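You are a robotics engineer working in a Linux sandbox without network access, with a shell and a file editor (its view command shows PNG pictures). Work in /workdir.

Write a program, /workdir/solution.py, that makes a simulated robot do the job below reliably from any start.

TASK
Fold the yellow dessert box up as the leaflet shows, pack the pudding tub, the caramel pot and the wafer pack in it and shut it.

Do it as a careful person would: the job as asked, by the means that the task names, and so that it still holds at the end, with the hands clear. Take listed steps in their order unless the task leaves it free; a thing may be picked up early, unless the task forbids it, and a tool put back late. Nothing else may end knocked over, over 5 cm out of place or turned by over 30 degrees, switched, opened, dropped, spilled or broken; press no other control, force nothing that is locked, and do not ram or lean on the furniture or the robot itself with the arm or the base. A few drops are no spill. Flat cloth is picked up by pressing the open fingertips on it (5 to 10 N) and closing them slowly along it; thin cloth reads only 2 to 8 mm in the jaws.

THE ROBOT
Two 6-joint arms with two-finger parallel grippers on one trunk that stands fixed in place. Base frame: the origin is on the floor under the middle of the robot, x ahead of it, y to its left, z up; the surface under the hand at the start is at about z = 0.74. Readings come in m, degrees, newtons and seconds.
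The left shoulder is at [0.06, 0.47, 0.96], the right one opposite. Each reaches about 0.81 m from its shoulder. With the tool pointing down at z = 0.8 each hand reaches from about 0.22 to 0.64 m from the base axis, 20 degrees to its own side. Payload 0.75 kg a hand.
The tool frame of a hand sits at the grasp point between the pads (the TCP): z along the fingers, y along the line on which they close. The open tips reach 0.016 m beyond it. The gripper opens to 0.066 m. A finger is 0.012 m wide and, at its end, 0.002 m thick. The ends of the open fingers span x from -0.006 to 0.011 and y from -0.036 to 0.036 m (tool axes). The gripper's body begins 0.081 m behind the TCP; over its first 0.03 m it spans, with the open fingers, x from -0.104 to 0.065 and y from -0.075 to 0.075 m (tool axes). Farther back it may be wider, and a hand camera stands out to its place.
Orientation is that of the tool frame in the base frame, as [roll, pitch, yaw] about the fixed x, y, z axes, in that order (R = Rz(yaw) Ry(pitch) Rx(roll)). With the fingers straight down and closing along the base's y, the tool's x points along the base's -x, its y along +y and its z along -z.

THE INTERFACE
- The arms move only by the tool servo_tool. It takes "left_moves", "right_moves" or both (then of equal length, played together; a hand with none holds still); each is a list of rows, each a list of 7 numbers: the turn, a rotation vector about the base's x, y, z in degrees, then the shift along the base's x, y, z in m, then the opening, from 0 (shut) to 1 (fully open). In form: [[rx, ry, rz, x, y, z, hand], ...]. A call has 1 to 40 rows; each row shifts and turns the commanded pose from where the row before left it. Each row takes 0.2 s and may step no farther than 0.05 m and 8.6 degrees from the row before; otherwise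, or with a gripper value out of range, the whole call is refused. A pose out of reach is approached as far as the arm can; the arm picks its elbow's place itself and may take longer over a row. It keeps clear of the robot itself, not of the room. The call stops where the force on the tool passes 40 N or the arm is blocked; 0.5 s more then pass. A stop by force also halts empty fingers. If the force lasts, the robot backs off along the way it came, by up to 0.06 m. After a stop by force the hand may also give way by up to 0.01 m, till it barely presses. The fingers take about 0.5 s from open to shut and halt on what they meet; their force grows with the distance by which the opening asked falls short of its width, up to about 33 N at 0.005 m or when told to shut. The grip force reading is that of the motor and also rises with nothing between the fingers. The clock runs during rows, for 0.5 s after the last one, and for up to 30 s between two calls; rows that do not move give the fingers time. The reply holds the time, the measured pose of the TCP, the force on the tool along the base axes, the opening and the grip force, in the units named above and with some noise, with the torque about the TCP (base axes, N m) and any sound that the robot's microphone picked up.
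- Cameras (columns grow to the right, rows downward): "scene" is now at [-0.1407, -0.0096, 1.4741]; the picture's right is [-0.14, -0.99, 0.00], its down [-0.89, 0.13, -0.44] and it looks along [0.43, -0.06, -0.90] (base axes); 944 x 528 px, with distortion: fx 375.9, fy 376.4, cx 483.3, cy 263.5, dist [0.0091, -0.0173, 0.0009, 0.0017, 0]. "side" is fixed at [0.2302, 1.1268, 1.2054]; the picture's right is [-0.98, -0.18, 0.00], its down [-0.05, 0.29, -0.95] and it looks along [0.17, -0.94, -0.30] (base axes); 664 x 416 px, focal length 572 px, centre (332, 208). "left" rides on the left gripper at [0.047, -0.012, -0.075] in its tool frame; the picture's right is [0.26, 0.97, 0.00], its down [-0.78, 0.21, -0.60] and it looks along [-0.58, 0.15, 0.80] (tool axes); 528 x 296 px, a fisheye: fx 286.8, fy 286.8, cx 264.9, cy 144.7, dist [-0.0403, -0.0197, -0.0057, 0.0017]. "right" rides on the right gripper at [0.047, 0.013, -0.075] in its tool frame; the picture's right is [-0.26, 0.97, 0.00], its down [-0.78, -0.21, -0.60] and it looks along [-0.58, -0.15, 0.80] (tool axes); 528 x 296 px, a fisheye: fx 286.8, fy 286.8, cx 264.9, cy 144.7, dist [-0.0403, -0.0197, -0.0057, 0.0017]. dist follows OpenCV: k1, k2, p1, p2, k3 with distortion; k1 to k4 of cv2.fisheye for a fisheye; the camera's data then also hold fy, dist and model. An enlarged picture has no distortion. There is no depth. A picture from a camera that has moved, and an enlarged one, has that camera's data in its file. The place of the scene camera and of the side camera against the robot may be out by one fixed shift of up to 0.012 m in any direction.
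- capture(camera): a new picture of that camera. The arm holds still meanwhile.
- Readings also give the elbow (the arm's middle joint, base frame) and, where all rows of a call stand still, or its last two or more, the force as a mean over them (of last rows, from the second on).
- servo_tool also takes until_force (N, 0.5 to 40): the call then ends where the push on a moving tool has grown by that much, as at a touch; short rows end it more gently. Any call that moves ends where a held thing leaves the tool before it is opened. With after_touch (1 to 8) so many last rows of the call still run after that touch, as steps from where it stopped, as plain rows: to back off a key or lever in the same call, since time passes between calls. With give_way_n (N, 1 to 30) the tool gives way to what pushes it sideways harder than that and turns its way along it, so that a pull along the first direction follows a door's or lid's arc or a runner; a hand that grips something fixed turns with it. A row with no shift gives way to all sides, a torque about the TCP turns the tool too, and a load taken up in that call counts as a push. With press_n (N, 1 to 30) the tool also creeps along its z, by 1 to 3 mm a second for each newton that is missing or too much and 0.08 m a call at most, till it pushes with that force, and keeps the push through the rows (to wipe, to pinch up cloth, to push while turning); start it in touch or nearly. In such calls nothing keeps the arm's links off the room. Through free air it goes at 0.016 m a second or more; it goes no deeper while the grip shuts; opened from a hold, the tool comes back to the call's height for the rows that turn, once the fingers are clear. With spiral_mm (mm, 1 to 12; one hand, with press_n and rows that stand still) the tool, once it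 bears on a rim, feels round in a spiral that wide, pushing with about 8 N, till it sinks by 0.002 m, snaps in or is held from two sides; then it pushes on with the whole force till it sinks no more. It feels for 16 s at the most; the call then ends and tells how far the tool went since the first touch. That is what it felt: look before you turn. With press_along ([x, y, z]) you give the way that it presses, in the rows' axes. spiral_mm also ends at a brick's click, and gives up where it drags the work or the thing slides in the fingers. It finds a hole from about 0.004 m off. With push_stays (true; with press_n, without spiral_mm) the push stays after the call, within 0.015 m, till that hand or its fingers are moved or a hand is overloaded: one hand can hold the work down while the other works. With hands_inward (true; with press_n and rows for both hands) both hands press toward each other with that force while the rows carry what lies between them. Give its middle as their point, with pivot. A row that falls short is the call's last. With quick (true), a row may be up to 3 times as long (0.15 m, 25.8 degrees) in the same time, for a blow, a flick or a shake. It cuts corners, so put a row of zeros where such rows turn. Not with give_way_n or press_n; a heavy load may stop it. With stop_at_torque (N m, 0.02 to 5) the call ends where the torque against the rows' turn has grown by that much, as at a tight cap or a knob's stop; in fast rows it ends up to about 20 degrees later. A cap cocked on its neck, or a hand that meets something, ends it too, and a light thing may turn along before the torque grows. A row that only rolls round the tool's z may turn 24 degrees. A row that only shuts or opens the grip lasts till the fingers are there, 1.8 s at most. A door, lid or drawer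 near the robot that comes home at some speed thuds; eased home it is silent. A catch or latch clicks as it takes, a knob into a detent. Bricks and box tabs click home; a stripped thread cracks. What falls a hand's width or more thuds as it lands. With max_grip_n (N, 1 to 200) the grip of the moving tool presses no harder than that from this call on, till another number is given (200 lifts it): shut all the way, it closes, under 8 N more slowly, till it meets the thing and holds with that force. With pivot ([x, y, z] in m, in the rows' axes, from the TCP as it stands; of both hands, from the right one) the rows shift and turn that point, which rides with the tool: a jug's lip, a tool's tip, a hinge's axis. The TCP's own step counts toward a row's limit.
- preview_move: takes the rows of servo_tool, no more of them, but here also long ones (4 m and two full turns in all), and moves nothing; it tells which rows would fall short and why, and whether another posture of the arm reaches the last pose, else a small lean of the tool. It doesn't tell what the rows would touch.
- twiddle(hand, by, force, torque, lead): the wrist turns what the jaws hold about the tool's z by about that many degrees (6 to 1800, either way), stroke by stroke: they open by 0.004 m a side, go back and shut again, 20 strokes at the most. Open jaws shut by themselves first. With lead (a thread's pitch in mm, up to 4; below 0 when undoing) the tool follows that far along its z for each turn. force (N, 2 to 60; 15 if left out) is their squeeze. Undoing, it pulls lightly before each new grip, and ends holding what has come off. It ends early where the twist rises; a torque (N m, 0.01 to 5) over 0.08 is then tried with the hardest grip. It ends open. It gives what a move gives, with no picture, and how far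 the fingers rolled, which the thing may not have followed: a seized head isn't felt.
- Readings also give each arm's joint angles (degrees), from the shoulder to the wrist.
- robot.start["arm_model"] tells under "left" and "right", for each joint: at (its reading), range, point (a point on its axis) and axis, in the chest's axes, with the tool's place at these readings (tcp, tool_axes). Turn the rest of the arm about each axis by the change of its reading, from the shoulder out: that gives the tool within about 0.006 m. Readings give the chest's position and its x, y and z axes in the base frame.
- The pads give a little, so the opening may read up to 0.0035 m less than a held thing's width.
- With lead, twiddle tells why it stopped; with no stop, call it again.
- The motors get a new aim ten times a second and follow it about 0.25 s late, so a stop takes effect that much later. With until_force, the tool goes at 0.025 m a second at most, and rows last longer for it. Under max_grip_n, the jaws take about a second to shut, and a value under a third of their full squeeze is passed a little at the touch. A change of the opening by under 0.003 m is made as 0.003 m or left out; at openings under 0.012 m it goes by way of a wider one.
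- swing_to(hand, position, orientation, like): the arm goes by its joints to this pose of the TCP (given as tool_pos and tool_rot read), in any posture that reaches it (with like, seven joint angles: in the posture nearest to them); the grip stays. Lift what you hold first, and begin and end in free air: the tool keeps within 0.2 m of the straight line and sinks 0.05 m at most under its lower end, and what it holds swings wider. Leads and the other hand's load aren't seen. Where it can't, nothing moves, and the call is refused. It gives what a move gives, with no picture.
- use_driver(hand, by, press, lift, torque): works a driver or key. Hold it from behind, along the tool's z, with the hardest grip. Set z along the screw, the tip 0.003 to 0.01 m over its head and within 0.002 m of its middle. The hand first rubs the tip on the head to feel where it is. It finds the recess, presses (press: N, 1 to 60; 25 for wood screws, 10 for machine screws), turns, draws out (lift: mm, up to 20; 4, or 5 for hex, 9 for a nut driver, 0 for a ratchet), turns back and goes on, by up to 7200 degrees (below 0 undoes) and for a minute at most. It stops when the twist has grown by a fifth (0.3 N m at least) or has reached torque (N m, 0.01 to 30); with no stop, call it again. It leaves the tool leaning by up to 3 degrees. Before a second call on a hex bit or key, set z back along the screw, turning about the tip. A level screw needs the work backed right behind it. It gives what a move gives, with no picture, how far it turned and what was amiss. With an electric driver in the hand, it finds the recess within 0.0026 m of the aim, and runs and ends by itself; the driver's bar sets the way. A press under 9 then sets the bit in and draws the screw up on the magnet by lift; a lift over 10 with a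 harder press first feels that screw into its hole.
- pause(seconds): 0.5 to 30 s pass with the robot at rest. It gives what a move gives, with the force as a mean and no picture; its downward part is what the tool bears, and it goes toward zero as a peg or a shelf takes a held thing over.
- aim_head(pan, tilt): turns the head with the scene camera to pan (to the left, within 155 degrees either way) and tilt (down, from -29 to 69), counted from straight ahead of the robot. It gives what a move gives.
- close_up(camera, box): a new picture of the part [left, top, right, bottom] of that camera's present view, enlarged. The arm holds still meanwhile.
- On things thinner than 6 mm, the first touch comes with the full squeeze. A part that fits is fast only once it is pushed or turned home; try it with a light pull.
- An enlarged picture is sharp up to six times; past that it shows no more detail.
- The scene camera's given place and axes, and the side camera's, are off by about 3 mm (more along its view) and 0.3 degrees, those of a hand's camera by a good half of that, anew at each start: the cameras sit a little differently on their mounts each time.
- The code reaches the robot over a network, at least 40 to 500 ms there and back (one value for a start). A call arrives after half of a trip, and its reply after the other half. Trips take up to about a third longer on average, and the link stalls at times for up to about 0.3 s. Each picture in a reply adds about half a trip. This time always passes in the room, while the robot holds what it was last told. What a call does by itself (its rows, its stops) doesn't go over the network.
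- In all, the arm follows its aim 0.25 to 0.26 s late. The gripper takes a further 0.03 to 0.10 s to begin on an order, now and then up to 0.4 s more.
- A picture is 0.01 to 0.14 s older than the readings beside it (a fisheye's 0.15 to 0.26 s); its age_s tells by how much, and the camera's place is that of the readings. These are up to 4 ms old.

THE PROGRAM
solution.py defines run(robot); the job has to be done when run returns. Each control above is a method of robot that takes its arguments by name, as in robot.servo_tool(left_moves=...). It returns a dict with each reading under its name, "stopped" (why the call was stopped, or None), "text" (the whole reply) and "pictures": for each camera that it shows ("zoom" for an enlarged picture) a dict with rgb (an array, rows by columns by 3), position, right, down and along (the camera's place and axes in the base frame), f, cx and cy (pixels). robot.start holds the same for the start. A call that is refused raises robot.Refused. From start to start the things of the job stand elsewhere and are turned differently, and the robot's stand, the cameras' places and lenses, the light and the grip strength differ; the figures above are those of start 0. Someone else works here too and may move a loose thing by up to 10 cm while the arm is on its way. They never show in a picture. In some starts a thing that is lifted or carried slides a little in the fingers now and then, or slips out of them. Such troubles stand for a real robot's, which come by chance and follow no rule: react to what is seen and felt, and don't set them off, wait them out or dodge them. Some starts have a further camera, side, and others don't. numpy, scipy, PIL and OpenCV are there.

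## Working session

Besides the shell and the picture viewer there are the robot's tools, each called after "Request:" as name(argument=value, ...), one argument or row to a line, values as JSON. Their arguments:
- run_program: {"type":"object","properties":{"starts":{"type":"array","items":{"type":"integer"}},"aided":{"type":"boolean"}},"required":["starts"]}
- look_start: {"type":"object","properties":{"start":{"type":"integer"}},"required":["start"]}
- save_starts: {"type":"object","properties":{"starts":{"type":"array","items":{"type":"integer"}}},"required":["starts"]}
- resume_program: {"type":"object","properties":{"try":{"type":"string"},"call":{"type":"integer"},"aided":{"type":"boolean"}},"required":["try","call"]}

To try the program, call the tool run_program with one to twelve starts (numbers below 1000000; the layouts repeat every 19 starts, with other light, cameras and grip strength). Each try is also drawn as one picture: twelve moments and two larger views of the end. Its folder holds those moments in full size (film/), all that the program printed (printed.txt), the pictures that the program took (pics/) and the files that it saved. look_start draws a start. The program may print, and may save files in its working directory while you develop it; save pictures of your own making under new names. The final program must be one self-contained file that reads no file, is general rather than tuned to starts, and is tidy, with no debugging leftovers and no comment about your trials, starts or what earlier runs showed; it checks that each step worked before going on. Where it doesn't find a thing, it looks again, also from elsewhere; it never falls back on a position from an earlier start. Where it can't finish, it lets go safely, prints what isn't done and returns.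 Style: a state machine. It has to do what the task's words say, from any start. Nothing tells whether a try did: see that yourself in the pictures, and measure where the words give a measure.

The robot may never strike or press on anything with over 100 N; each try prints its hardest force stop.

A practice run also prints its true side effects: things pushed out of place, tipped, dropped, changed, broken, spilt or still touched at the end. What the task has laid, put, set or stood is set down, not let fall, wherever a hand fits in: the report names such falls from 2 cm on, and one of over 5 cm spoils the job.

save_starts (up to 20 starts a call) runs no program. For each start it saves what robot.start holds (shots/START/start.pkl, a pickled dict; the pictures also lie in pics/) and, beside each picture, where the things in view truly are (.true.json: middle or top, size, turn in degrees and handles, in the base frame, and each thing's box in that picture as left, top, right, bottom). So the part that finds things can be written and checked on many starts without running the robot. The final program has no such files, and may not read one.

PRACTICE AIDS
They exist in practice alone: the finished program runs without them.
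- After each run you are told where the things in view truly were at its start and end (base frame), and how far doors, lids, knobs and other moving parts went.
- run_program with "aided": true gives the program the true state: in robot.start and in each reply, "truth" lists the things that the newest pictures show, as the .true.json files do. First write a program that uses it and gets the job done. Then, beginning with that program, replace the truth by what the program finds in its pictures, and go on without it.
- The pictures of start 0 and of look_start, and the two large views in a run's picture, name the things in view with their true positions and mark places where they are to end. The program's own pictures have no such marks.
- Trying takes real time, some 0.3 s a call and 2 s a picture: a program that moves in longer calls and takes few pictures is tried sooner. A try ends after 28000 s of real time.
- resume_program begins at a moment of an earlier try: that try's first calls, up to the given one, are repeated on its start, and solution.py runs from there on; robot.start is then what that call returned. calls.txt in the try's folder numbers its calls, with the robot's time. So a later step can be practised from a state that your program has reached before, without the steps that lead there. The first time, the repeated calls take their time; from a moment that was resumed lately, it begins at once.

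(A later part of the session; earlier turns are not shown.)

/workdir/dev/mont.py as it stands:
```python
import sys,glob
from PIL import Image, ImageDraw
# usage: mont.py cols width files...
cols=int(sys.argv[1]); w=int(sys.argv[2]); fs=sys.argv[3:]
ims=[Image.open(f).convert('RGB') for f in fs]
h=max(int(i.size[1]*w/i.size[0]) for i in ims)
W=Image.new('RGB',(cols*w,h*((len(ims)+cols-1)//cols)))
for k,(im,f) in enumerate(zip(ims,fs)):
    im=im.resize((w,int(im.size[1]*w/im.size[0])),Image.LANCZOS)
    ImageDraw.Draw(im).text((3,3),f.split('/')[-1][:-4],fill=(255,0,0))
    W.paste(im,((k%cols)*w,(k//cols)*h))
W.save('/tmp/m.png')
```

```bash
cd /workdir/dev; python mont.py 4 400 $(for s in 152 154 157 158 160 162 163 164 165 166 167 170; do ls ../runs/090_start$s/pics/*zoom.png | tail -1; done); md5sum ../solution.py ../runs/090_start170/solution.py final_v4.txt; grep -n "^import\|^from" ../solution.py; grep -n -i "open(\|pickle\|truth\|debug\|trial\|earlier run\|imwrite\|TODO" ../solution.py; grep -n "print(" ../solution.py; sed -n 1,16p ../solution.py
```

```text
803e1d19654a5a6be66c3631ee69f4ee  ../solution.py
803e1d19654a5a6be66c3631ee69f4ee  ../runs/090_start170/solution.py
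803e1d19654a5a6be66c3631ee69f4ee  final_v4.txt
15:import collections
16:import contextlib
17:import copy
18:import itertools
19:import re
21:import cv2
22:import numpy as np
23:from scipy.optimize import least_squares
24:from scipy.spatial import cKDTree
25:from scipy.spatial.transform import Rotation as Rot
1634:            print('The box is folded, packed and shut.')
1636:            print(f'Not done: {self.state.replace("_", " ")} and all that follows ({reason}).')
1652:            print(f'{self.state}: {setback}')
"""Fold the dessert box as the leaflet shows, pack the three things in it and shut it.

The parts of this file, in their order:
  arms      kinematics, and rows that make up for the give, friction and lag of the joints
  box       the blank, with its panels and creases
  vision    calibration on the flat blank, and the fitting of shapes to pictures
  looking   what the robot knows of the scene, and how it looks again
  folding   one routine for each fold
  carrying  taking a thing and setting it down
  job       the state machine, which looks after each step to judge whether it has worked

Places are in m in the base frame and angles in degrees, unless said otherwise. Places on the box are in mm:
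u runs along the front wall, away from the robot, and v from the lid to the front wall.
"""
import collections
import contextlib
```

View /tmp/m.png

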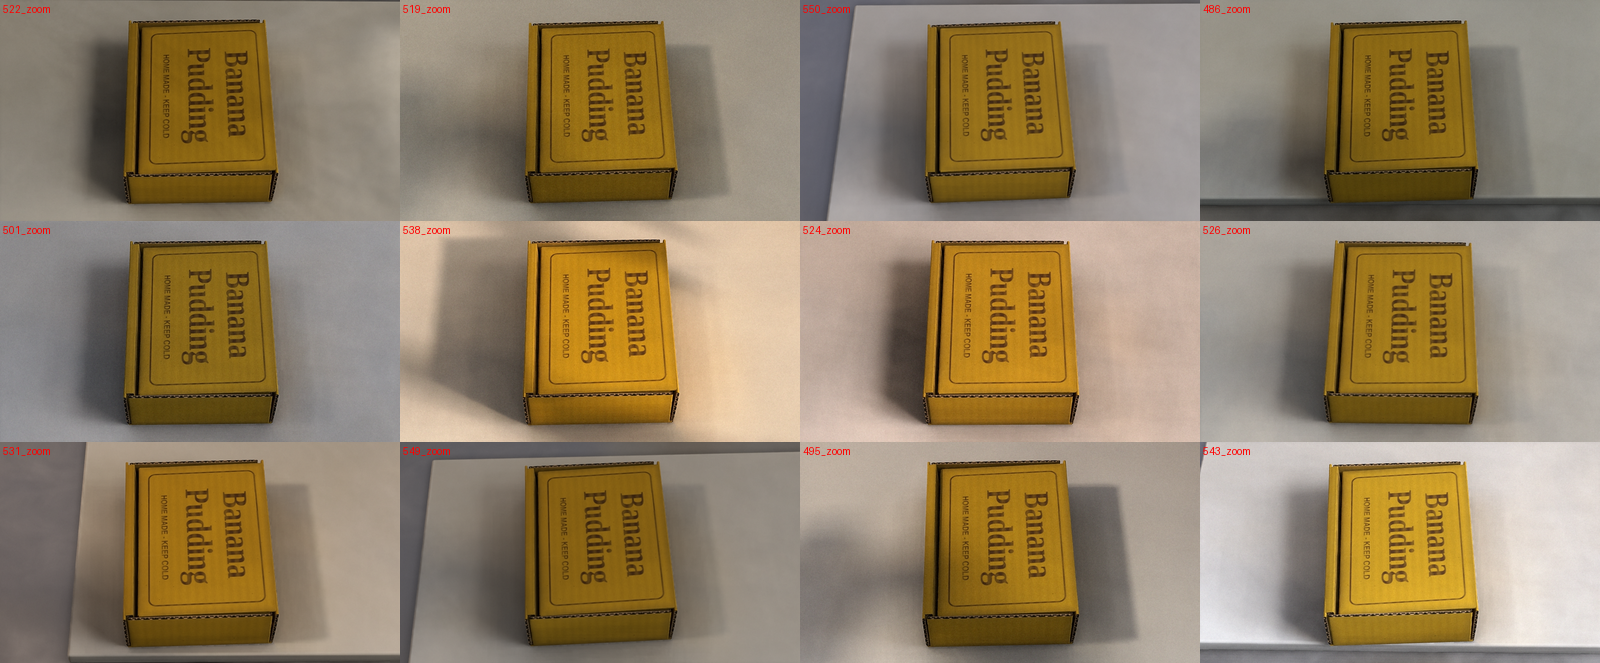

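View /workdir/runs/090_start157/film.png

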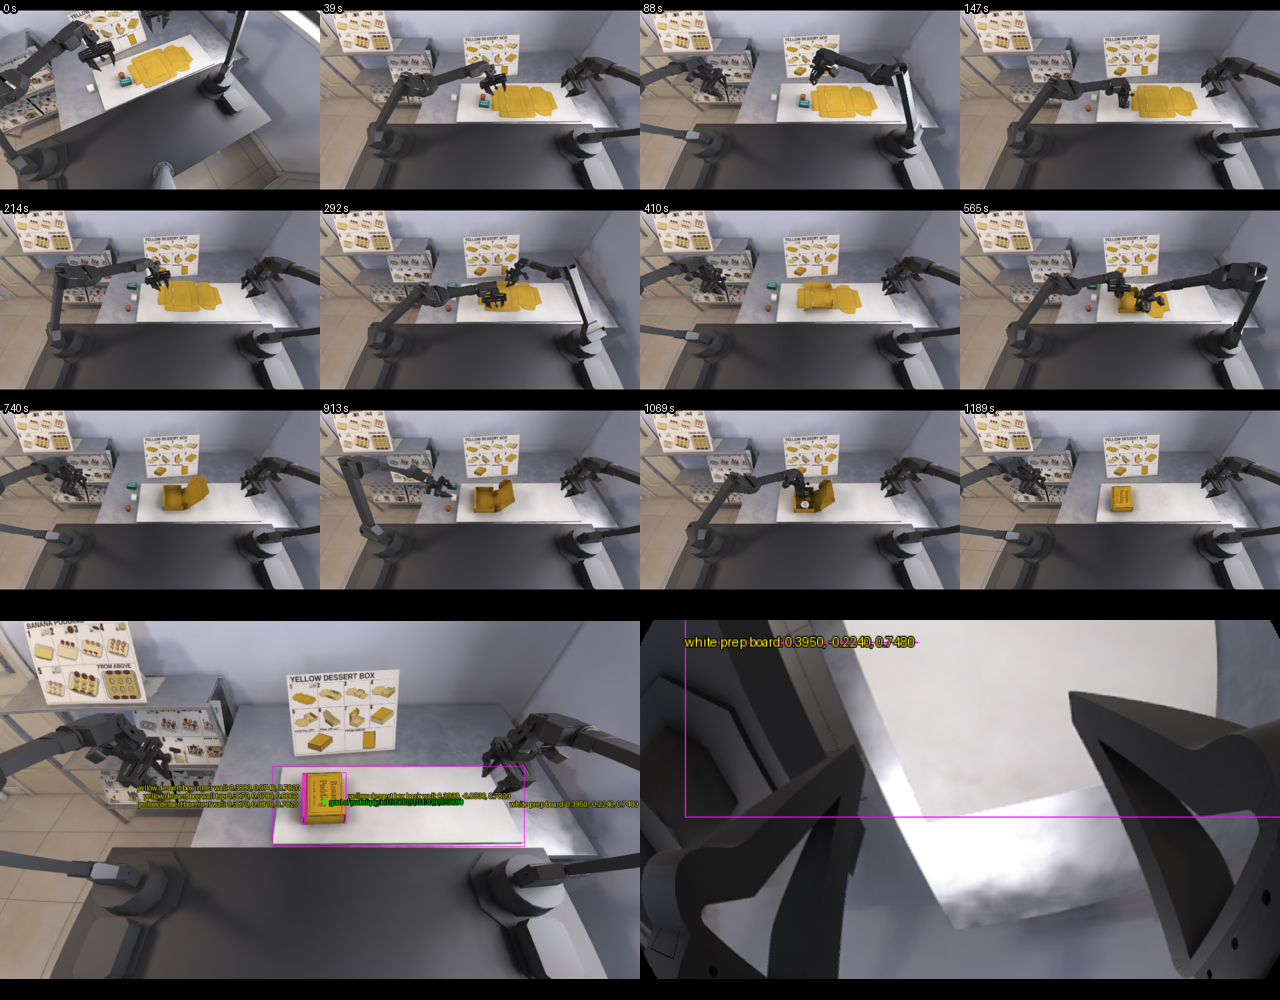

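Request:
run_program(
  starts=[172,174,175,178,180,187,188],
)

```text
start 172: the program ran to its end; ended at 1120 s after 485 calls; force stops 0; side effects: none; picture: runs/091_start172/film.png
truly, at the start (base frame, m): yellow dessert box middle [0.442, -0.135, 0.757], turned 179.0 degrees; pudding tub middle [0.34, 0.157, 0.772], turned -145.0 degrees; yellow dessert box inside top [0.442, -0.137, 0.759], turned 179.0 degrees; caramel pot middle [0.569, 0.185, 0.772], turned -88.0 degrees; wafer pack middle [0.444, 0.1, 0.772], turned -139.0 degrees; yellow dessert box inner wall middle [0.444, 0.01, 0.757], turned to 0.0 degrees (shut 90.0, open 0.0); yellow dessert box right side middle [0.326, -0.134, 0.757], turned to 0.0 degrees (shut 90.0, open 0.0); yellow dessert box right front ear middle [0.327, -0.042, 0.757], turned to -0.0 degrees (shut 90.0, open 0.0); yellow dessert box wall top middle [0.443, -0.017, 0.757], turned to -0.0 degrees (shut 90.0, open 0.0); yellow dessert box right back ear middle [0.325, -0.224, 0.757], turned to 0.0 degrees (shut 90.0, open 0.0); yellow dessert box front wall middle [0.443, -0.045, 0.757], turned to -0.0 degrees (shut 90.0, open 0.0); white prep board middle [0.442, -0.137, 0.748], turned -91.0 degrees; yellow dessert box back wall middle [0.441, -0.226, 0.757], turned to -0.0 degrees (shut 90.0, open 0.0); yellow dessert box right lid wing middle [0.335, -0.313, 0.757], turned to 0.0 degrees (shut 90.0, open 0.0); yellow dessert box left front ear middle [0.559, -0.044, 0.757], turned to -0.0 degrees (shut 90.0, open 0.0); yellow dessert box lid middle [0.44, -0.312, 0.757], turned to 0.0 degrees (shut 90.0, open 0.0)
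truly, at the end (base frame, m): yellow dessert box middle [0.389, 0.003, 0.757], turned -180.0 degrees; pudding tub middle [0.337, -0.003, 0.775], turned -144.0 degrees; yellow dessert box inside top [0.389, 0.001, 0.759], turned -180.0 degrees; caramel pot middle [0.387, -0.025, 0.775], turned -89.0 degrees; wafer pack middle [0.435, -0.009, 0.775], turned -88.0 degrees; white prep board middle [0.442, -0.137, 0.748], turned -91.0 degrees; yellow dessert box wall top middle [0.388, 0.067, 0.806], turned to 88.1 degrees (shut 90.0, open 0.0); yellow dessert box right front ear middle [0.326, 0.066, 0.782], turned to 89.6 degrees (shut 90.0, open 0.0); yellow dessert box front wall middle [0.388, 0.07, 0.782], turned to 89.4 degrees (shut 90.0, open 0.0); yellow dessert box right back ear middle [0.324, -0.06, 0.782], turned to 90.0 degrees (shut 90.0, open 0.0); yellow dessert box inner wall middle [0.388, 0.063, 0.782], turned to 91.1 degrees (shut 90.0, open 0.0); yellow dessert box back wall middle [0.389, -0.065, 0.782], turned to 87.5 degrees (shut 90.0, open 0.0); yellow dessert box lid flap middle [0.388, 0.058, 0.783], turned to 85.9 degrees (shut 90.0, open 0.0); yellow dessert box left front ear middle [0.451, 0.067, 0.782], turned to 89.6 degrees (shut 90.0, open 0.0); yellow dessert box left back ear middle [0.453, -0.06, 0.782], turned to 90.1 degrees (shut 90.0, open 0.0)
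truly, parts that move: yellow dessert box inner wall turns from 90 (shut) to 0 (open) degrees: 0 at the start, 0 to 110.3 on the way, 91.1 at the end; yellow dessert box right side turns from 90 (shut) to 0 (open) degrees: 0 at the start, 0 to 147.4 on the way, 89.7 at the end; yellow dessert box right front ear turns from 90 (shut) to 0 (open) degrees: -0 at the start, -29.1 to 138.9 on the way, 89.6 at the end; yellow dessert box wall top turns from 90 (shut) to 0 (open) degrees: -0 at the start, -0 to 96.6 on the way, 88.1 at the end; yellow dessert box right back ear turns from 90 (shut) to 0 (open) degrees: 0 at the start, -29 to 170.6 on the way, 90 at the end; yellow dessert box front wall turns from 90 (shut) to 0 (open) degrees: -0 at the start, -0 to 90.9 on the way, 89.4 at the end; yellow dessert box back wall turns from 90 (shut) to 0 (open) degrees: -0 at the start, -3.4 to 90.7 on the way, 87.5 at the end; yellow dessert box right lid wing turns from 90 (shut) to 0 (open) degrees: 0 at the start, -0.2 to 172 on the way, 93.6 at the end
The box is folded, packed and shut.

start 174: the program ran to its end; ended at 1170 s after 423 calls; force stops 0; side effects: none; picture: runs/091_start174/film.png
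truly, at the start (base frame, m): yellow dessert box middle [0.445, -0.038, 0.757], turned -179.0 degrees; pudding tub middle [0.307, 0.147, 0.772], turned -135.0 degrees; yellow dessert box inside top [0.445, -0.04, 0.759], turned -179.0 degrees; caramel pot middle [0.568, 0.239, 0.772], turned 138.0 degrees; wafer pack middle [0.409, 0.225, 0.772], turned 167.0 degrees; yellow dessert box right back ear middle [0.331, -0.13, 0.757], turned to 0.0 degrees (shut 90.0, open 0.0); yellow dessert box right side middle [0.329, -0.039, 0.757], turned to 0.0 degrees (shut 90.0, open 0.0); yellow dessert box back wall middle [0.446, -0.129, 0.757], turned to -0.0 degrees (shut 90.0, open 0.0); yellow dessert box right lid wing middle [0.342, -0.218, 0.757], turned to 0.0 degrees (shut 90.0, open 0.0); white prep board middle [0.445, -0.04, 0.748], turned -89.0 degrees; yellow dessert box lid middle [0.447, -0.214, 0.757], turned to 0.0 degrees (shut 90.0, open 0.0); yellow dessert box right front ear middle [0.328, 0.053, 0.757], turned to -0.0 degrees (shut 90.0, open 0.0); yellow dessert box front wall middle [0.444, 0.053, 0.757], turned to -0.0 degrees (shut 90.0, open 0.0); yellow dessert box wall top middle [0.444, 0.08, 0.757], turned to -0.0 degrees (shut 90.0, open 0.0); yellow dessert box lid flap middle [0.448, -0.295, 0.757], turned to 0.0 degrees (shut 90.0, open 0.0); yellow dessert box inner wall middle [0.443, 0.107, 0.757], turned to 0.0 degrees (shut 90.0, open 0.0)
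truly, at the end (base frame, m): yellow dessert box middle [0.395, 0.016, 0.757], turned -179.0 degrees; pudding tub middle [0.347, 0.012, 0.775], turned -103.0 degrees; yellow dessert box inside top [0.395, 0.015, 0.759], turned -179.0 degrees; caramel pot middle [0.4, -0.01, 0.775], turned 139.0 degrees; wafer pack middle [0.44, 0.008, 0.775], turned -88.0 degrees; yellow dessert box wall top middle [0.394, 0.08, 0.806], turned to 88.5 degrees (shut 90.0, open 0.0); yellow dessert box right front ear middle [0.331, 0.078, 0.782], turned to 89.6 degrees (shut 90.0, open 0.0); yellow dessert box front wall middle [0.394, 0.083, 0.782], turned to 89.4 degrees (shut 90.0, open 0.0); yellow dessert box inner wall middle [0.394, 0.076, 0.782], turned to 90.6 degrees (shut 90.0, open 0.0); yellow dessert box lid flap middle [0.394, 0.072, 0.783], turned to 85.8 degrees (shut 90.0, open 0.0); yellow dessert box left front ear middle [0.456, 0.081, 0.782], turned to 89.6 degrees (shut 90.0, open 0.0); yellow dessert box right back ear middle [0.332, -0.048, 0.782], turned to 90.1 degrees (shut 90.0, open 0.0); yellow dessert box back wall middle [0.397, -0.051, 0.782], turned to 87.5 degrees (shut 90.0, open 0.0)
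truly, parts that move: yellow dessert box right back ear turns from 90 (shut) to 0 (open) degrees: 0 at the start, -24.3 to 171.7 on the way, 90.1 at the end; yellow dessert box right side turns from 90 (shut) to 0 (open) degrees: 0 at the start, 0 to 145.5 on the way, 89.7 at the end; yellow dessert box back wall turns from 90 (shut) to 0 (open) degrees: -0 at the start, -3.4 to 90.7 on the way, 87.5 at the end; yellow dessert box right lid wing turns from 90 (shut) to 0 (open) degrees: 0 at the start, -0.6 to 172 on the way, 91.1 at the end; yellow dessert box lid turns from 90 (shut) to 0 (open) degrees: 0 at the start, -0.4 to 93.9 on the way, 93.9 at the end; yellow dessert box right front ear turns from 90 (shut) to 0 (open) degrees: -0 at the start, -24.4 to 139.8 on the way, 89.6 at the end; yellow dessert box front wall turns from 90 (shut) to 0 (open) degrees: -0 at the start, -0 to 90.8 on the way, 89.4 at the end; yellow dessert box wall top turns from 90 (shut) to 0 (open) degrees: -0 at the start, -0 to 96.5 on the way, 88.5 at the end
The box is folded, packed and shut.

start 175: the program ran to its end; ended at 1160 s after 421 calls; force stops 0; side effects: none; picture: runs/091_start175/film.png
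truly, at the start (base frame, m): yellow dessert box middle [0.437, -0.106, 0.757], turned -179.0 degrees; pudding tub middle [0.381, 0.14, 0.772], turned 100.0 degrees; yellow dessert box inside top [0.437, -0.107, 0.759], turned -179.0 degrees; caramel pot middle [0.467, 0.185, 0.772], turned 122.0 degrees; wafer pack middle [0.543, 0.254, 0.772], turned -172.0 degrees; yellow dessert box right side middle [0.322, -0.107, 0.757], turned to 0.0 degrees (shut 90.0, open 0.0); yellow dessert box right back ear middle [0.323, -0.197, 0.757], turned to 0.0 degrees (shut 90.0, open 0.0); yellow dessert box right front ear middle [0.321, -0.015, 0.757], turned to -0.0 degrees (shut 90.0, open 0.0); white prep board middle [0.437, -0.107, 0.748], turned -89.0 degrees; yellow dessert box back wall middle [0.438, -0.196, 0.757], turned to -0.0 degrees (shut 90.0, open 0.0); yellow dessert box front wall middle [0.436, -0.015, 0.757], turned to -0.0 degrees (shut 90.0, open 0.0); yellow dessert box wall top middle [0.436, 0.012, 0.757], turned to -0.0 degrees (shut 90.0, open 0.0); yellow dessert box right lid wing middle [0.335, -0.286, 0.757], turned to 0.0 degrees (shut 90.0, open 0.0); yellow dessert box inner wall middle [0.435, 0.039, 0.757], turned to 0.0 degrees (shut 90.0, open 0.0); yellow dessert box lid middle [0.44, -0.282, 0.757], turned to 0.0 degrees (shut 90.0, open 0.0); yellow dessert box left side middle [0.553, -0.104, 0.757], turned to 0.0 degrees (shut 90.0, open 0.0)
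truly, at the end (base frame, m): yellow dessert box middle [0.391, -0.009, 0.757], turned 179.0 degrees; pudding tub middle [0.339, -0.011, 0.775], turned 99.0 degrees; yellow dessert box inside top [0.391, -0.011, 0.759], turned 179.0 degrees; caramel pot middle [0.446, 0.236, 0.772], turned 123.0 degrees; wafer pack middle [0.542, 0.255, 0.772], turned -172.0 degrees; yellow dessert box lid flap middle [0.389, -0.179, 0.904], turned to 55.7 degrees (shut 90.0, open 0.0); yellow dessert box lid middle [0.39, -0.151, 0.835], turned to 19.4 degrees (shut 90.0, open 0.0); yellow dessert box right lid wing middle [0.304, -0.137, 0.848], turned to 95.5 degrees (shut 90.0, open 0.0); yellow dessert box left lid wing middle [0.477, -0.138, 0.848], turned to 88.9 degrees (shut 90.0, open 0.0); yellow dessert box back wall middle [0.39, -0.095, 0.771], turned to 35.1 degrees (shut 90.0, open 0.0); white prep board middle [0.437, -0.107, 0.748], turned -89.0 degrees; yellow dessert box right back ear middle [0.325, -0.07, 0.782], turned to 92.7 degrees (shut 90.0, open 0.0); yellow dessert box wall top middle [0.391, 0.055, 0.806], turned to 83.8 degrees (shut 90.0, open 0.0); yellow dessert box right front ear middle [0.329, 0.055, 0.782], turned to 89.6 degrees (shut 90.0, open 0.0); yellow dessert box front wall middle [0.391, 0.058, 0.782], turned to 89.4 degrees (shut 90.0, open 0.0); yellow dessert box inner wall middle [0.391, 0.051, 0.783], turned to 95.3 degrees (shut 90.0, open 0.0)
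truly, parts that move: yellow dessert box right side turns from 90 (shut) to 0 (open) degrees: 0 at the start, -0.1 to 146.1 on the way, 89 at the end; yellow dessert box right back ear turns from 90 (shut) to 0 (open) degrees: 0 at the start, -25.9 to 170.6 on the way, 92.7 at the end; yellow dessert box right front ear turns from 90 (shut) to 0 (open) degrees: -0 at the start, -25.9 to 137.3 on the way, 89.6 at the end; yellow dessert box back wall turns from 90 (shut) to 0 (open) degrees: -0 at the start, -3.4 to 85.2 on the way, 35.1 at the end; yellow dessert box front wall turns from 90 (shut) to 0 (open) degrees: -0 at the start, -0.1 to 90.8 on the way, 89.4 at the end; yellow dessert box wall top turns from 90 (shut) to 0 (open) degrees: -0 at the start, -0 to 96.6 on the way, 83.8 at the end; yellow dessert box right lid wing turns from 90 (shut) to 0 (open) degrees: 0 at the start, -0.3 to 172 on the way, 95.5 at the end; yellow dessert box inner wall turns from 90 (shut) to 0 (open) degrees: 0 at the start, 0 to 109.3 on the way, 95.3 at the end
clear_space: the caramel pot is no longer where it was
calibrate_again: the pictures of the blank do not agree
pack: the caramel pot is no longer where it was
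pack: the caramel pot is no longer where it was
pack: the caramel pot is no longer where it was
pack: the caramel pot is no longer where it was
pack: the caramel pot is no longer where it was
pack: the caramel pot is no longer where it was
Not done: pack and all that follows (6 tries to pack the caramel pot were not enough).

start 178: the program ran to its end; ended at 1273 s after 482 calls; force stops 0; side effects: none; picture: runs/091_start178/film.png
truly, at the start (base frame, m): yellow dessert box middle [0.432, -0.17, 0.757], turned -179.0 degrees; pudding tub middle [0.285, 0.152, 0.772], turned 169.0 degrees; yellow dessert box inside top [0.432, -0.171, 0.759], turned -179.0 degrees; caramel pot middle [0.552, 0.053, 0.772], turned -151.0 degrees; wafer pack middle [0.37, 0.185, 0.772], turned -141.0 degrees; yellow dessert box right front ear middle [0.316, -0.078, 0.757], turned to -0.0 degrees (shut 90.0, open 0.0); yellow dessert box right side middle [0.316, -0.171, 0.757], turned to 0.0 degrees (shut 90.0, open 0.0); yellow dessert box front wall middle [0.431, -0.079, 0.757], turned to -0.0 degrees (shut 90.0, open 0.0); yellow dessert box wall top middle [0.431, -0.051, 0.757], turned to -0.0 degrees (shut 90.0, open 0.0); white prep board middle [0.432, -0.171, 0.748], turned -89.0 degrees; yellow dessert box right back ear middle [0.318, -0.261, 0.757], turned to 0.0 degrees (shut 90.0, open 0.0); yellow dessert box inner wall middle [0.431, -0.024, 0.757], turned to 0.0 degrees (shut 90.0, open 0.0); yellow dessert box back wall middle [0.433, -0.26, 0.757], turned to -0.0 degrees (shut 90.0, open 0.0); yellow dessert box left front ear middle [0.547, -0.076, 0.757], turned to -0.0 degrees (shut 90.0, open 0.0); yellow dessert box left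 side middle [0.548, -0.168, 0.757], turned to 0.0 degrees (shut 90.0, open 0.0); yellow dessert box right lid wing middle [0.329, -0.35, 0.757], turned to 0.0 degrees (shut 90.0, open 0.0)
truly, at the end (base frame, m): yellow dessert box middle [0.393, 0.008, 0.757], turned -179.0 degrees; pudding tub middle [0.345, 0.006, 0.775], turned 138.0 degrees; yellow dessert box inside top [0.393, 0.007, 0.759], turned -179.0 degrees; caramel pot middle [0.394, -0.015, 0.775], turned -149.0 degrees; wafer pack middle [0.437, -0.001, 0.775], turned -84.0 degrees; white prep board middle [0.432, -0.171, 0.748], turned -89.0 degrees; yellow dessert box wall top middle [0.392, 0.072, 0.806], turned to 85.1 degrees (shut 90.0, open 0.0); yellow dessert box right front ear middle [0.329, 0.071, 0.782], turned to 89.6 degrees (shut 90.0, open 0.0); yellow dessert box front wall middle [0.392, 0.075, 0.782], turned to 89.4 degrees (shut 90.0, open 0.0); yellow dessert box inner wall middle [0.392, 0.068, 0.782], turned to 94.0 degrees (shut 90.0, open 0.0); yellow dessert box lid flap middle [0.392, 0.064, 0.784], turned to 86.3 degrees (shut 90.0, open 0.0); yellow dessert box right back ear middle [0.329, -0.056, 0.782], turned to 90.4 degrees (shut 90.0, open 0.0); yellow dessert box back wall middle [0.394, -0.059, 0.782], turned to 87.5 degrees (shut 90.0, open 0.0); yellow dessert box left front ear middle [0.454, 0.073, 0.782], turned to 89.6 degrees (shut 90.0, open 0.0)
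truly, parts that move: yellow dessert box right front ear turns from 90 (shut) to 0 (open) degrees: -0 at the start, -28.1 to 142.4 on the way, 89.6 at the end; yellow dessert box right side turns from 90 (shut) to 0 (open) degrees: 0 at the start, 0 to 147.2 on the way, 89.7 at the end; yellow dessert box front wall turns from 90 (shut) to 0 (open) degrees: -0 at the start, -0 to 91.2 on the way, 89.4 at the end; yellow dessert box wall top turns from 90 (shut) to 0 (open) degrees: -0 at the start, -0 to 96.5 on the way, 85.1 at the end; yellow dessert box right back ear turns from 90 (shut) to 0 (open) degrees: 0 at the start, -28.1 to 172 on the way, 90.4 at the end; yellow dessert box inner wall turns from 90 (shut) to 0 (open) degrees: 0 at the start, 0 to 108.1 on the way, 94 at the end; yellow dessert box back wall turns from 90 (shut) to 0 (open) degrees: -0 at the start, -3.4 to 90.7 on the way, 87.5 at the end; yellow dessert box left front ear turns from 90 (shut) to 0 (open) degrees: -0 at the start, -25.7 to 139 on the way, 89.6 at the end
The box is folded, packed and shut.

start 180: the program ran to its end; ended at 1036 s after 438 calls; force stops 0; side effects: none; picture: runs/091_start180/film.png
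truly, at the start (base frame, m): yellow dessert box middle [0.4, -0.078, 0.757], turned 180.0 degrees; pudding tub middle [0.28, 0.188, 0.772], turned 103.0 degrees; yellow dessert box inside top [0.4, -0.08, 0.759], turned 180.0 degrees; caramel pot middle [0.554, 0.21, 0.772], turned -40.0 degrees; wafer pack middle [0.472, 0.264, 0.772], turned -11.0 degrees; yellow dessert box right side middle [0.284, -0.078, 0.757], turned to 0.0 degrees (shut 90.0, open 0.0); white prep board middle [0.4, -0.08, 0.748], turned -90.0 degrees; yellow dessert box right front ear middle [0.284, 0.014, 0.757], turned to -0.0 degrees (shut 90.0, open 0.0); yellow dessert box front wall middle [0.4, 0.012, 0.757], turned to -0.0 degrees (shut 90.0, open 0.0); yellow dessert box right back ear middle [0.285, -0.169, 0.757], turned to 0.0 degrees (shut 90.0, open 0.0); yellow dessert box back wall middle [0.4, -0.169, 0.757], turned to -0.0 degrees (shut 90.0, open 0.0); yellow dessert box wall top middle [0.4, 0.04, 0.757], turned to -0.0 degrees (shut 90.0, open 0.0); yellow dessert box inner wall middle [0.4, 0.067, 0.757], turned to 0.0 degrees (shut 90.0, open 0.0); yellow dessert box left side middle [0.516, -0.078, 0.757], turned to 0.0 degrees (shut 90.0, open 0.0); yellow dessert box right lid wing middle [0.295, -0.257, 0.757], turned to 0.0 degrees (shut 90.0, open 0.0); yellow dessert box lid middle [0.4, -0.255, 0.757], turned to 0.0 degrees (shut 90.0, open 0.0)
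truly, at the end (base frame, m): yellow dessert box middle [0.391, 0.008, 0.757], turned -179.0 degrees; pudding tub middle [0.342, -0.001, 0.775], turned 102.0 degrees; yellow dessert box inside top [0.391, 0.006, 0.759], turned -179.0 degrees; caramel pot middle [0.39, -0.023, 0.775], turned -38.0 degrees; wafer pack middle [0.437, -0.009, 0.775], turned 92.0 degrees; yellow dessert box wall top middle [0.39, 0.071, 0.806], turned to 82.8 degrees (shut 90.0, open 0.0); yellow dessert box right front ear middle [0.327, 0.07, 0.782], turned to 89.6 degrees (shut 90.0, open 0.0); yellow dessert box front wall middle [0.39, 0.074, 0.782], turned to 89.4 degrees (shut 90.0, open 0.0); yellow dessert box inner wall middle [0.39, 0.067, 0.783], turned to 96.3 degrees (shut 90.0, open 0.0); yellow dessert box lid flap middle [0.39, 0.063, 0.783], turned to 85.8 degrees (shut 90.0, open 0.0); yellow dessert box right back ear middle [0.327, -0.057, 0.782], turned to 89.7 degrees (shut 90.0, open 0.0); white prep board middle [0.4, -0.079, 0.748], turned -90.0 degrees; yellow dessert box back wall middle [0.392, -0.06, 0.782], turned to 87.5 degrees (shut 90.0, open 0.0); yellow dessert box left front ear middle [0.452, 0.072, 0.782], turned to 89.6 degrees (shut 90.0, open 0.0)
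truly, parts that move: yellow dessert box right side turns from 90 (shut) to 0 (open) degrees: 0 at the start, 0 to 147.4 on the way, 89.8 at the end; yellow dessert box right front ear turns from 90 (shut) to 0 (open) degrees: -0 at the start, -28.9 to 143.6 on the way, 89.6 at the end; yellow dessert box front wall turns from 90 (shut) to 0 (open) degrees: -0 at the start, -0 to 90.8 on the way, 89.4 at the end; yellow dessert box right back ear turns from 90 (shut) to 0 (open) degrees: 0 at the start, -28.9 to 169.9 on the way, 89.7 at the end; yellow dessert box back wall turns from 90 (shut) to 0 (open) degrees: -0 at the start, -3.4 to 90.7 on the way, 87.5 at the end; yellow dessert box wall top turns from 90 (shut) to 0 (open) degrees: -0 at the start, -0 to 96.7 on the way, 82.8 at the end; yellow dessert box inner wall turns from 90 (shut) to 0 (open) degrees: 0 at the start, 0 to 108.7 on the way, 96.3 at the end; yellow dessert box left side turns from 90 (shut) to 0 (open) degrees: 0 at the start, 0 to 143.5 on the way, 89.8 at the end
The box is folded, packed and shut.

start 187: the program ran to its end; ended at 1081 s after 466 calls; force stops 0; side effects: none; picture: runs/091_start187/film.png
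truly, at the start (base frame, m): yellow dessert box middle [0.441, -0.11, 0.757], turned 180.0 degrees; pudding tub middle [0.354, 0.209, 0.772], turned 73.0 degrees; yellow dessert box inside top [0.441, -0.112, 0.759], turned 180.0 degrees; caramel pot middle [0.569, 0.117, 0.772], turned -13.0 degrees; wafer pack middle [0.552, 0.214, 0.772], turned 165.0 degrees; yellow dessert box back wall middle [0.441, -0.201, 0.757], turned to -0.0 degrees (shut 90.0, open 0.0); yellow dessert box right back ear middle [0.325, -0.2, 0.757], turned to 0.0 degrees (shut 90.0, open 0.0); yellow dessert box right side middle [0.325, -0.109, 0.757], turned to 0.0 degrees (shut 90.0, open 0.0); white prep board middle [0.441, -0.112, 0.748], turned -90.0 degrees; yellow dessert box right lid wing middle [0.335, -0.289, 0.757], turned to 0.0 degrees (shut 90.0, open 0.0); yellow dessert box lid middle [0.44, -0.286, 0.757], turned to 0.0 degrees (shut 90.0, open 0.0); yellow dessert box front wall middle [0.441, -0.019, 0.757], turned to -0.0 degrees (shut 90.0, open 0.0); yellow dessert box right front ear middle [0.326, -0.017, 0.757], turned to -0.0 degrees (shut 90.0, open 0.0); yellow dessert box wall top middle [0.441, 0.008, 0.757], turned to -0.0 degrees (shut 90.0, open 0.0); yellow dessert box left back ear middle [0.556, -0.201, 0.757], turned to 0.0 degrees (shut 90.0, open 0.0); yellow dessert box left side middle [0.557, -0.11, 0.757], turned to 0.0 degrees (shut 90.0, open 0.0)
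truly, at the end (base frame, m): yellow dessert box middle [0.388, 0.006, 0.757], turned -179.0 degrees; pudding tub middle [0.34, 0.001, 0.775], turned 72.0 degrees; yellow dessert box inside top [0.388, 0.004, 0.759], turned -179.0 degrees; caramel pot middle [0.387, -0.021, 0.775], turned -14.0 degrees; wafer pack middle [0.435, -0.005, 0.775], turned 93.0 degrees; white prep board middle [0.441, -0.111, 0.748], turned -90.0 degrees; yellow dessert box wall top middle [0.387, 0.069, 0.806], turned to 85.8 degrees (shut 90.0, open 0.0); yellow dessert box right front ear middle [0.324, 0.068, 0.782], turned to 89.6 degrees (shut 90.0, open 0.0); yellow dessert box front wall middle [0.387, 0.073, 0.782], turned to 89.4 degrees (shut 90.0, open 0.0); yellow dessert box right back ear middle [0.325, -0.059, 0.782], turned to 90.1 degrees (shut 90.0, open 0.0); yellow dessert box inner wall middle [0.387, 0.066, 0.782], turned to 93.3 degrees (shut 90.0, open 0.0); yellow dessert box back wall middle [0.389, -0.062, 0.782], turned to 87.5 degrees (shut 90.0, open 0.0); yellow dessert box lid flap middle [0.387, 0.061, 0.782], turned to 85.7 degrees (shut 90.0, open 0.0); yellow dessert box left front ear middle [0.449, 0.071, 0.782], turned to 89.6 degrees (shut 90.0, open 0.0)
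truly, parts that move: yellow dessert box back wall turns from 90 (shut) to 0 (open) degrees: -0 at the start, -3.4 to 90.7 on the way, 87.5 at the end; yellow dessert box right back ear turns from 90 (shut) to 0 (open) degrees: 0 at the start, -25.3 to 171.3 on the way, 90.1 at the end; yellow dessert box right side turns from 90 (shut) to 0 (open) degrees: 0 at the start, -0.1 to 145.8 on the way, 89.7 at the end; yellow dessert box right lid wing turns from 90 (shut) to 0 (open) degrees: 0 at the start, 0 to 172 on the way, 92.9 at the end; yellow dessert box lid turns from 90 (shut) to 0 (open) degrees: 0 at the start, -0.1 to 94.1 on the way, 94.1 at the end; yellow dessert box front wall turns from 90 (shut) to 0 (open) degrees: -0 at the start, -0 to 90.7 on the way, 89.4 at the end; yellow dessert box right front ear turns from 90 (shut) to 0 (open) degrees: -0 at the start, -25.3 to 142.1 on the way, 89.6 at the end; yellow dessert box wall top turns from 90 (shut) to 0 (open) degrees: -0 at the start, -0 to 96.5 on the way, 85.8 at the end
The box is folded, packed and shut.

start 188: the program ran to its end; ended at 1247 s after 490 calls; force stops 0; side effects: none; picture: runs/091_start188/film.png
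truly, at the start (base frame, m): yellow dessert box middle [0.442, -0.246, 0.757], turned 179.0 degrees; pudding tub middle [0.315, -0.075, 0.772], turned 85.0 degrees; yellow dessert box inside top [0.442, -0.248, 0.759], turned 179.0 degrees; caramel pot middle [0.389, 0.128, 0.772], turned 145.0 degrees; wafer pack middle [0.468, 0.138, 0.772], turned -125.0 degrees; yellow dessert box back wall middle [0.441, -0.337, 0.757], turned to -0.0 degrees (shut 90.0, open 0.0); yellow dessert box left back ear middle [0.556, -0.338, 0.757], turned to 0.0 degrees (shut 90.0, open 0.0); yellow dessert box lid middle [0.44, -0.423, 0.757], turned to 0.0 degrees (shut 90.0, open 0.0); white prep board middle [0.442, -0.248, 0.748], turned -91.0 degrees; yellow dessert box left lid wing middle [0.545, -0.427, 0.757], turned to 0.0 degrees (shut 90.0, open 0.0); yellow dessert box left side middle [0.558, -0.248, 0.757], turned to 0.0 degrees (shut 90.0, open 0.0); yellow dessert box inner wall middle [0.444, -0.101, 0.757], turned to 0.0 degrees (shut 90.0, open 0.0); yellow dessert box right back ear middle [0.326, -0.335, 0.757], turned to 0.0 degrees (shut 90.0, open 0.0); yellow dessert box wall top middle [0.443, -0.128, 0.757], turned to -0.0 degrees (shut 90.0, open 0.0); yellow dessert box right front ear middle [0.328, -0.152, 0.757], turned to -0.0 degrees (shut 90.0, open 0.0); yellow dessert box right lid wing middle [0.335, -0.424, 0.757], turned to 0.0 degrees (shut 90.0, open 0.0)
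truly, at the end (base frame, m): yellow dessert box middle [0.391, -0.001, 0.757], turned -180.0 degrees; pudding tub middle [0.342, -0.002, 0.775], turned 57.0 degrees; yellow dessert box inside top [0.391, -0.003, 0.759], turned -180.0 degrees; caramel pot middle [0.393, -0.025, 0.775], turned 146.0 degrees; wafer pack middle [0.437, -0.011, 0.775], turned -89.0 degrees; white prep board middle [0.442, -0.247, 0.748], turned -91.0 degrees; yellow dessert box wall top middle [0.391, 0.062, 0.806], turned to 82.4 degrees (shut 90.0, open 0.0); yellow dessert box right front ear middle [0.329, 0.062, 0.782], turned to 89.6 degrees (shut 90.0, open 0.0); yellow dessert box front wall middle [0.391, 0.065, 0.782], turned to 89.4 degrees (shut 90.0, open 0.0); yellow dessert box right back ear middle [0.327, -0.065, 0.782], turned to 90.4 degrees (shut 90.0, open 0.0); yellow dessert box back wall middle [0.392, -0.069, 0.782], turned to 87.6 degrees (shut 90.0, open 0.0); yellow dessert box inner wall middle [0.391, 0.058, 0.783], turned to 96.7 degrees (shut 90.0, open 0.0); yellow dessert box lid flap middle [0.391, 0.054, 0.781], turned to 85.0 degrees (shut 90.0, open 0.0); yellow dessert box left front ear middle [0.453, 0.062, 0.782], turned to 89.6 degrees (shut 90.0, open 0.0)
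truly, parts that move: yellow dessert box back wall turns from 90 (shut) to 0 (open) degrees: -0 at the start, -3.5 to 90.7 on the way, 87.6 at the end; yellow dessert box left back ear turns from 90 (shut) to 0 (open) degrees: 0 at the start, -22.9 to 172 on the way, 93.9 at the end; yellow dessert box lid turns from 90 (shut) to 0 (open) degrees: 0 at the start, 0 to 94.7 on the way, 94.7 at the end; yellow dessert box left lid wing turns from 90 (shut) to 0 (open) degrees: 0 at the start, 0 to 172 on the way, 92.2 at the end; yellow dessert box left side turns from 90 (shut) to 0 (open) degrees: 0 at the start, 0 to 145.1 on the way, 89.7 at the end; yellow dessert box inner wall turns from 90 (shut) to 0 (open) degrees: 0 at the start, 0 to 109.5 on the way, 96.7 at the end; yellow dessert box right back ear turns from 90 (shut) to 0 (open) degrees: 0 at the start, -26.4 to 170.5 on the way, 90.4 at the end; yellow dessert box wall top turns from 90 (shut) to 0 (open) degrees: -0 at the start, -0 to 96.5 on the way, 82.4 at the end
The box is folded, packed and shut.
```

```bash
cd /workdir/dev; P=../runs/091_start175/pics; ls $P/*_left.png | xargs -n1 basename | tr '\n' ' '; echo; ls $P/*.png | tail -12 | xargs -n1 basename | tr '\n' ' '; python mont.py 2 528 $(ls $P/*_left.png | tail -8 | head -3) $(ls $P/*zoom.png | tail -1); sed -n '/^def hue/,/^GOODS/p;/^def is_teal/,/^GOODS/p' vision.py | uniq | head -60
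```

```text
000_left.png 009_left.png 011_left.png 014_left.png 017_left.png 020_left.png 022_left.png 026_left.png 028_left.png 060_left.png 068_left.png 095_left.png 097_left.png 099_left.png 102_left.png 105_left.png 107_left.png 109_left.png 112_left.png 138_left.png 140_left.png 142_left.png 145_left.png 147_left.png 149_left.png 151_left.png 154_left.png 419_left.png 441_left.png 447_left.png 454_left.png 460_left.png 466_left.png 472_left.png 
454_left.png 457_zoom.png 458_zoom.png 460_left.png 463_zoom.png 464_zoom.png 466_left.png 469_zoom.png 470_zoom.png 472_left.png 476_zoom.png 477_zoom.png def is_teal(rgb):
    return np.minimum(rgb[..., 1], 1.6 * rgb[..., 2]) > 1.2 * rgb[..., 0] + 4

def is_brown(rgb):
    return (2 * rgb[..., 1] < rgb[..., 0] + rgb[..., 2]) & (rgb[..., 0] > 1.6 * rgb[..., 2] + 4)

def is_pale(rgb):
    return rgb.min(-1) > np.maximum(0.62 * rgb.max(-1), 65)

BOARD_HALF = np.array([0.165, 0.4])
BOARD = Solid(oblong(*2 * BOARD_HALF, 12), 1, BOARD_TOP - TABLE_TOP, is_pale)
GOODS = {'wafer pack': Solid(oblong(0.07, 0.04, 10), 1, 0.032, is_teal),
```

View /tmp/m.png

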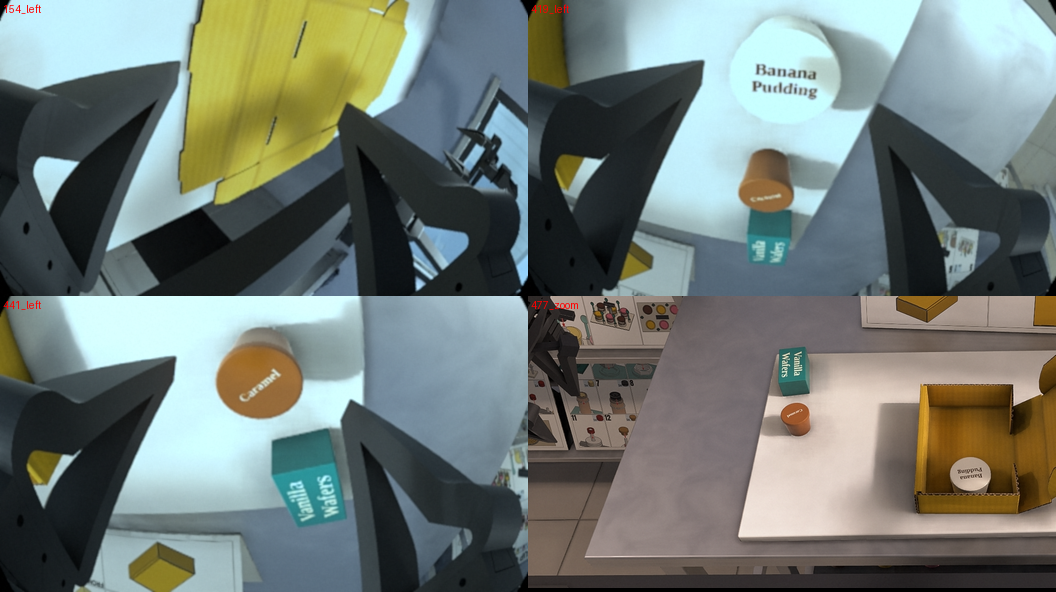

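```bash
cd /workdir/dev; sed -n '/^class View/,/def project/p' vision.py core.py model.py | head -30; sed -n '/^def find_solid/,/^def [a-z_]*(.*):$/p' vision.py | head -60; grep -n "\.rgb\|colour" vision.py eyes.py | cut -c1-170; python - <<'E'
import cv2,numpy as np
for n in (441,447,454,68):
    im=cv2.imread(f'../runs/091_start175/pics/{n:03d}_left.png')[...,::-1].astype(float); s=cv2.GaussianBlur(im,(0,0),1)
    r,g,b=s[...,0],s[...,1],s[...,2]; pot=(r>1.6*b+4)&(r>1.35*g); ok=(2*g<r+b)&(r>1.6*b+4)
    print(n,'pot',np.median(s[pot],0).round(),'n',pot.sum(),'passes',ok[pot].mean().round(2),'board',np.median(s[(s.min(-1)>120)],0).round(),'dark',np.median(s[s.max(-1)<70],0).round())
E
```

```text
class View:
    """One picture with its lens and pose."""

    def __init__(self, picture):
        self.rgb = np.asarray(picture['rgb'], np.float32)
        self.p = np.array(picture['position'], float)
        self.R = Rot.from_matrix(np.array([picture['right'], picture['down'], picture['along']], float).T).as_matrix()
        self.f = np.array([picture['f'], picture.get('fy', picture['f'])], float)
        self.centre = np.array([picture['cx'], picture['cy']], float) - 0.5
        self.dist, self.fisheye = picture.get('dist'), picture.get('model') == 'fisheye'
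        self.size = np.array(self.rgb.shape[1::-1])

    def moved(self, p, R):
        other = copy.copy(self)
        other.p, other.R = p, R
        return other

    def nudged(self, change):
        return self.moved(self.p + change[:3], exp_rot(change[3:]) @ self.R)

    def project(self, points):
def find_solid(view, solid, xs, ys, yaws, floor, lying=False):
    """The place, among those of a grid and near them, where a thing fits a picture best.
    floor gives the height under a point, or NaN where the thing cannot stand."""
    stance, lift = solid.stance(lying)
    cell, yaw_step = xs[1] - xs[0], yaws[1] - yaws[0] if len(yaws) > 1 else 0

    def feet(poses):
        return np.c_[poses[:, :2], floor(poses[:, :2])]

    def turns(poses):
        return Rot.from_rotvec(poses[:, 2:] * Z, degrees=True).as_matrix() @ stance

    def score(field):
        return lambda poses: solid.match(view, field, feet(poses) + lift * Z, turns(poses))

    grid = level_grid(xs, ys, 0).reshape(-1, 3)
    centres = feet(grid) + lift * Z
    pixels, scale = view.project(centres), view.f[0] / np.linalg.norm(np.nanmean(centres, 0) - view.p)
    coloured = cv2.GaussianBlur(np.float32(solid.coloured(view.rgb)), (0, 0), 0.007 * scale)
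    grid = grid[view.sees(pixels) & ((sample(coloured, pixels) > 0.3) | (solid is BOARD))]
    if not len(grid):
        return Place(None, 0, lying, 0)
    coarse, middling, fine = (score(edge_field(view, blur)) for blur in (0.5 * cell * scale, 0.25 * cell * scale, 0.7))
    poses = np.vstack([grid + yaw * Z for yaw in yaws])
    scores, found = np.concatenate([coarse(part) for part in np.array_split(poses, len(poses) // 3000 + 1)]), []
    for _ in range(6):
        x = poses[scores.argmax()]
        scores[np.abs(poses - x)[:, :2].max(1) < 1.5 * cell] = -1
        for stage, part in (middling, 0.5), (fine, 0.25), (fine, 0.1):
            best, x = climb(stage, x, part * np.array([cell, cell, yaw_step]))
        found.append(Place(feet(x[None])[0], x[2], lying, best))
    return max(found, key=lambda place: place.score)


class Likeness:
    """How well a shape of the box explains the yellow faces and the dark cut edges in a picture."""

    def __init__(self, view):
        self.view, self.scale = view, view.f[0] / np.linalg.norm(view.p - [0.42, -0.1, BOARD_TOP]) / 1000
        rgb = cv2.GaussianBlur(view.rgb, (0, 0), 0.6)
        card = np.clip((yellowness(rgb) / (rgb[..., 0] + 12) - 0.38) / 0.2, -1, 1)
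        self.card = cv2.resize(card * np.clip((rgb[..., 0] - 35) / 40, 0, 1), None, fx=0.5, fy=0.5, interpolation=cv2.INTER_AREA)
        around = cv2.morphologyEx(rgb[..., 0], cv2.MORPH_CLOSE, np.ones((int(2.5 * self.scale) * 2 + 1,) * 2))
        dark = np.maximum((around - rgb[..., 0]) / (around + 40) - 0.06, 0)
        self.dark = {blur: cv2.GaussianBlur(dark, (0, 0), blur * self.scale) * blur for blur in (1.2, 2.5)}

    def cover(self, places):
        mask = np.zeros(self.card.shape, np.uint8)
        faces = [outline @ R.T + t + 0.0015 * R[:, 2] * np.sign((self.view.p - t) @ R[:, 2]) for outline, (R, t) in zip(OUTLINES, places)]
        pixels = np.int32((self.view.project(np.vstack(faces)) - 0.5) * 8 + 0.5)
        for corners in np.split(pixels, np.cumsum([len(face) for face in faces])[:-1]):
            cv2.fillPoly(mask, [corners], 1, shift=4)
        return mask

    def score(self, box, blur):
        """The area in square mm that speaks for this shape."""
        places = box.places()
        R, t = map(np.array, zip(*places))
        points = np.einsum('nij,nj->ni', R[EDGE_PANEL], EDGE_PLACE) + t[EDGE_PANEL]
        facing = np.einsum('nij,nj->ni', R[EDGE_PANEL], EDGE_OUT) @ unit(self.view.p - box.at(0, -60))
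vision.py:9:        self.rgb = np.asarray(picture['rgb'], np.float32)
vision.py:15:        self.size = np.array(self.rgb.shape[1::-1])
vision.py:70:    seen = np.float32(is_card(sample(view.rgb, pixels)) & view.sees(pixels))
vision.py:85:    yellow, beyond = yellowness(sample(view.rgb, line)), sample(view.rgb, line + 4 * normal[:, None]).max(2)[:, 6:-6]
vision.py:187:    image = cv2.GaussianBlur(np.log(view.rgb + 20), (0, 0), 1.1)
vision.py:228:    def __init__(self, outline, taper, height, coloured):
vision.py:229:        self.outline, self.taper, self.height, self.coloured = outline, taper, height, coloured
vision.py:303:    coloured = cv2.GaussianBlur(np.float32(solid.coloured(view.rgb)), (0, 0), 0.007 * scale)
vision.py:304:    grid = grid[view.sees(pixels) & ((sample(coloured, pixels) > 0.3) | (solid is BOARD))]
vision.py:324:        rgb = cv2.GaussianBlur(view.rgb, (0, 0), 0.6)
441 pot [152. 107.  56.] n 3912 passes 0.0 board [166. 192. 197.] dark [27. 33. 35.]
447 pot [147. 103.  53.] n 3849 passes 0.0 board [165. 192. 197.] dark [26. 32. 34.]
454 pot [159. 111.  58.] n 3813 passes 0.0 board [169. 195. 200.] dark [28. 34. 37.]
68 pot [nan nan nan] n 0 passes nan board [192. 229. 237.] dark [28. 32. 31.]
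numpy/_core/fromnumeric.py:3860: RuntimeWarning: Mean of empty slice.
  return _methods._mean(a, axis=axis, dtype=dtype,
numpy/_core/_methods.py:136: RuntimeWarning: invalid value encountered in divide
  ret = um.true_divide(
<stdin>:5: RuntimeWarning: Mean of empty slice.
numpy/_core/_methods.py:144: RuntimeWarning: invalid value encountered in scalar divide
  ret = ret.dtype.type(ret / rcount)
```

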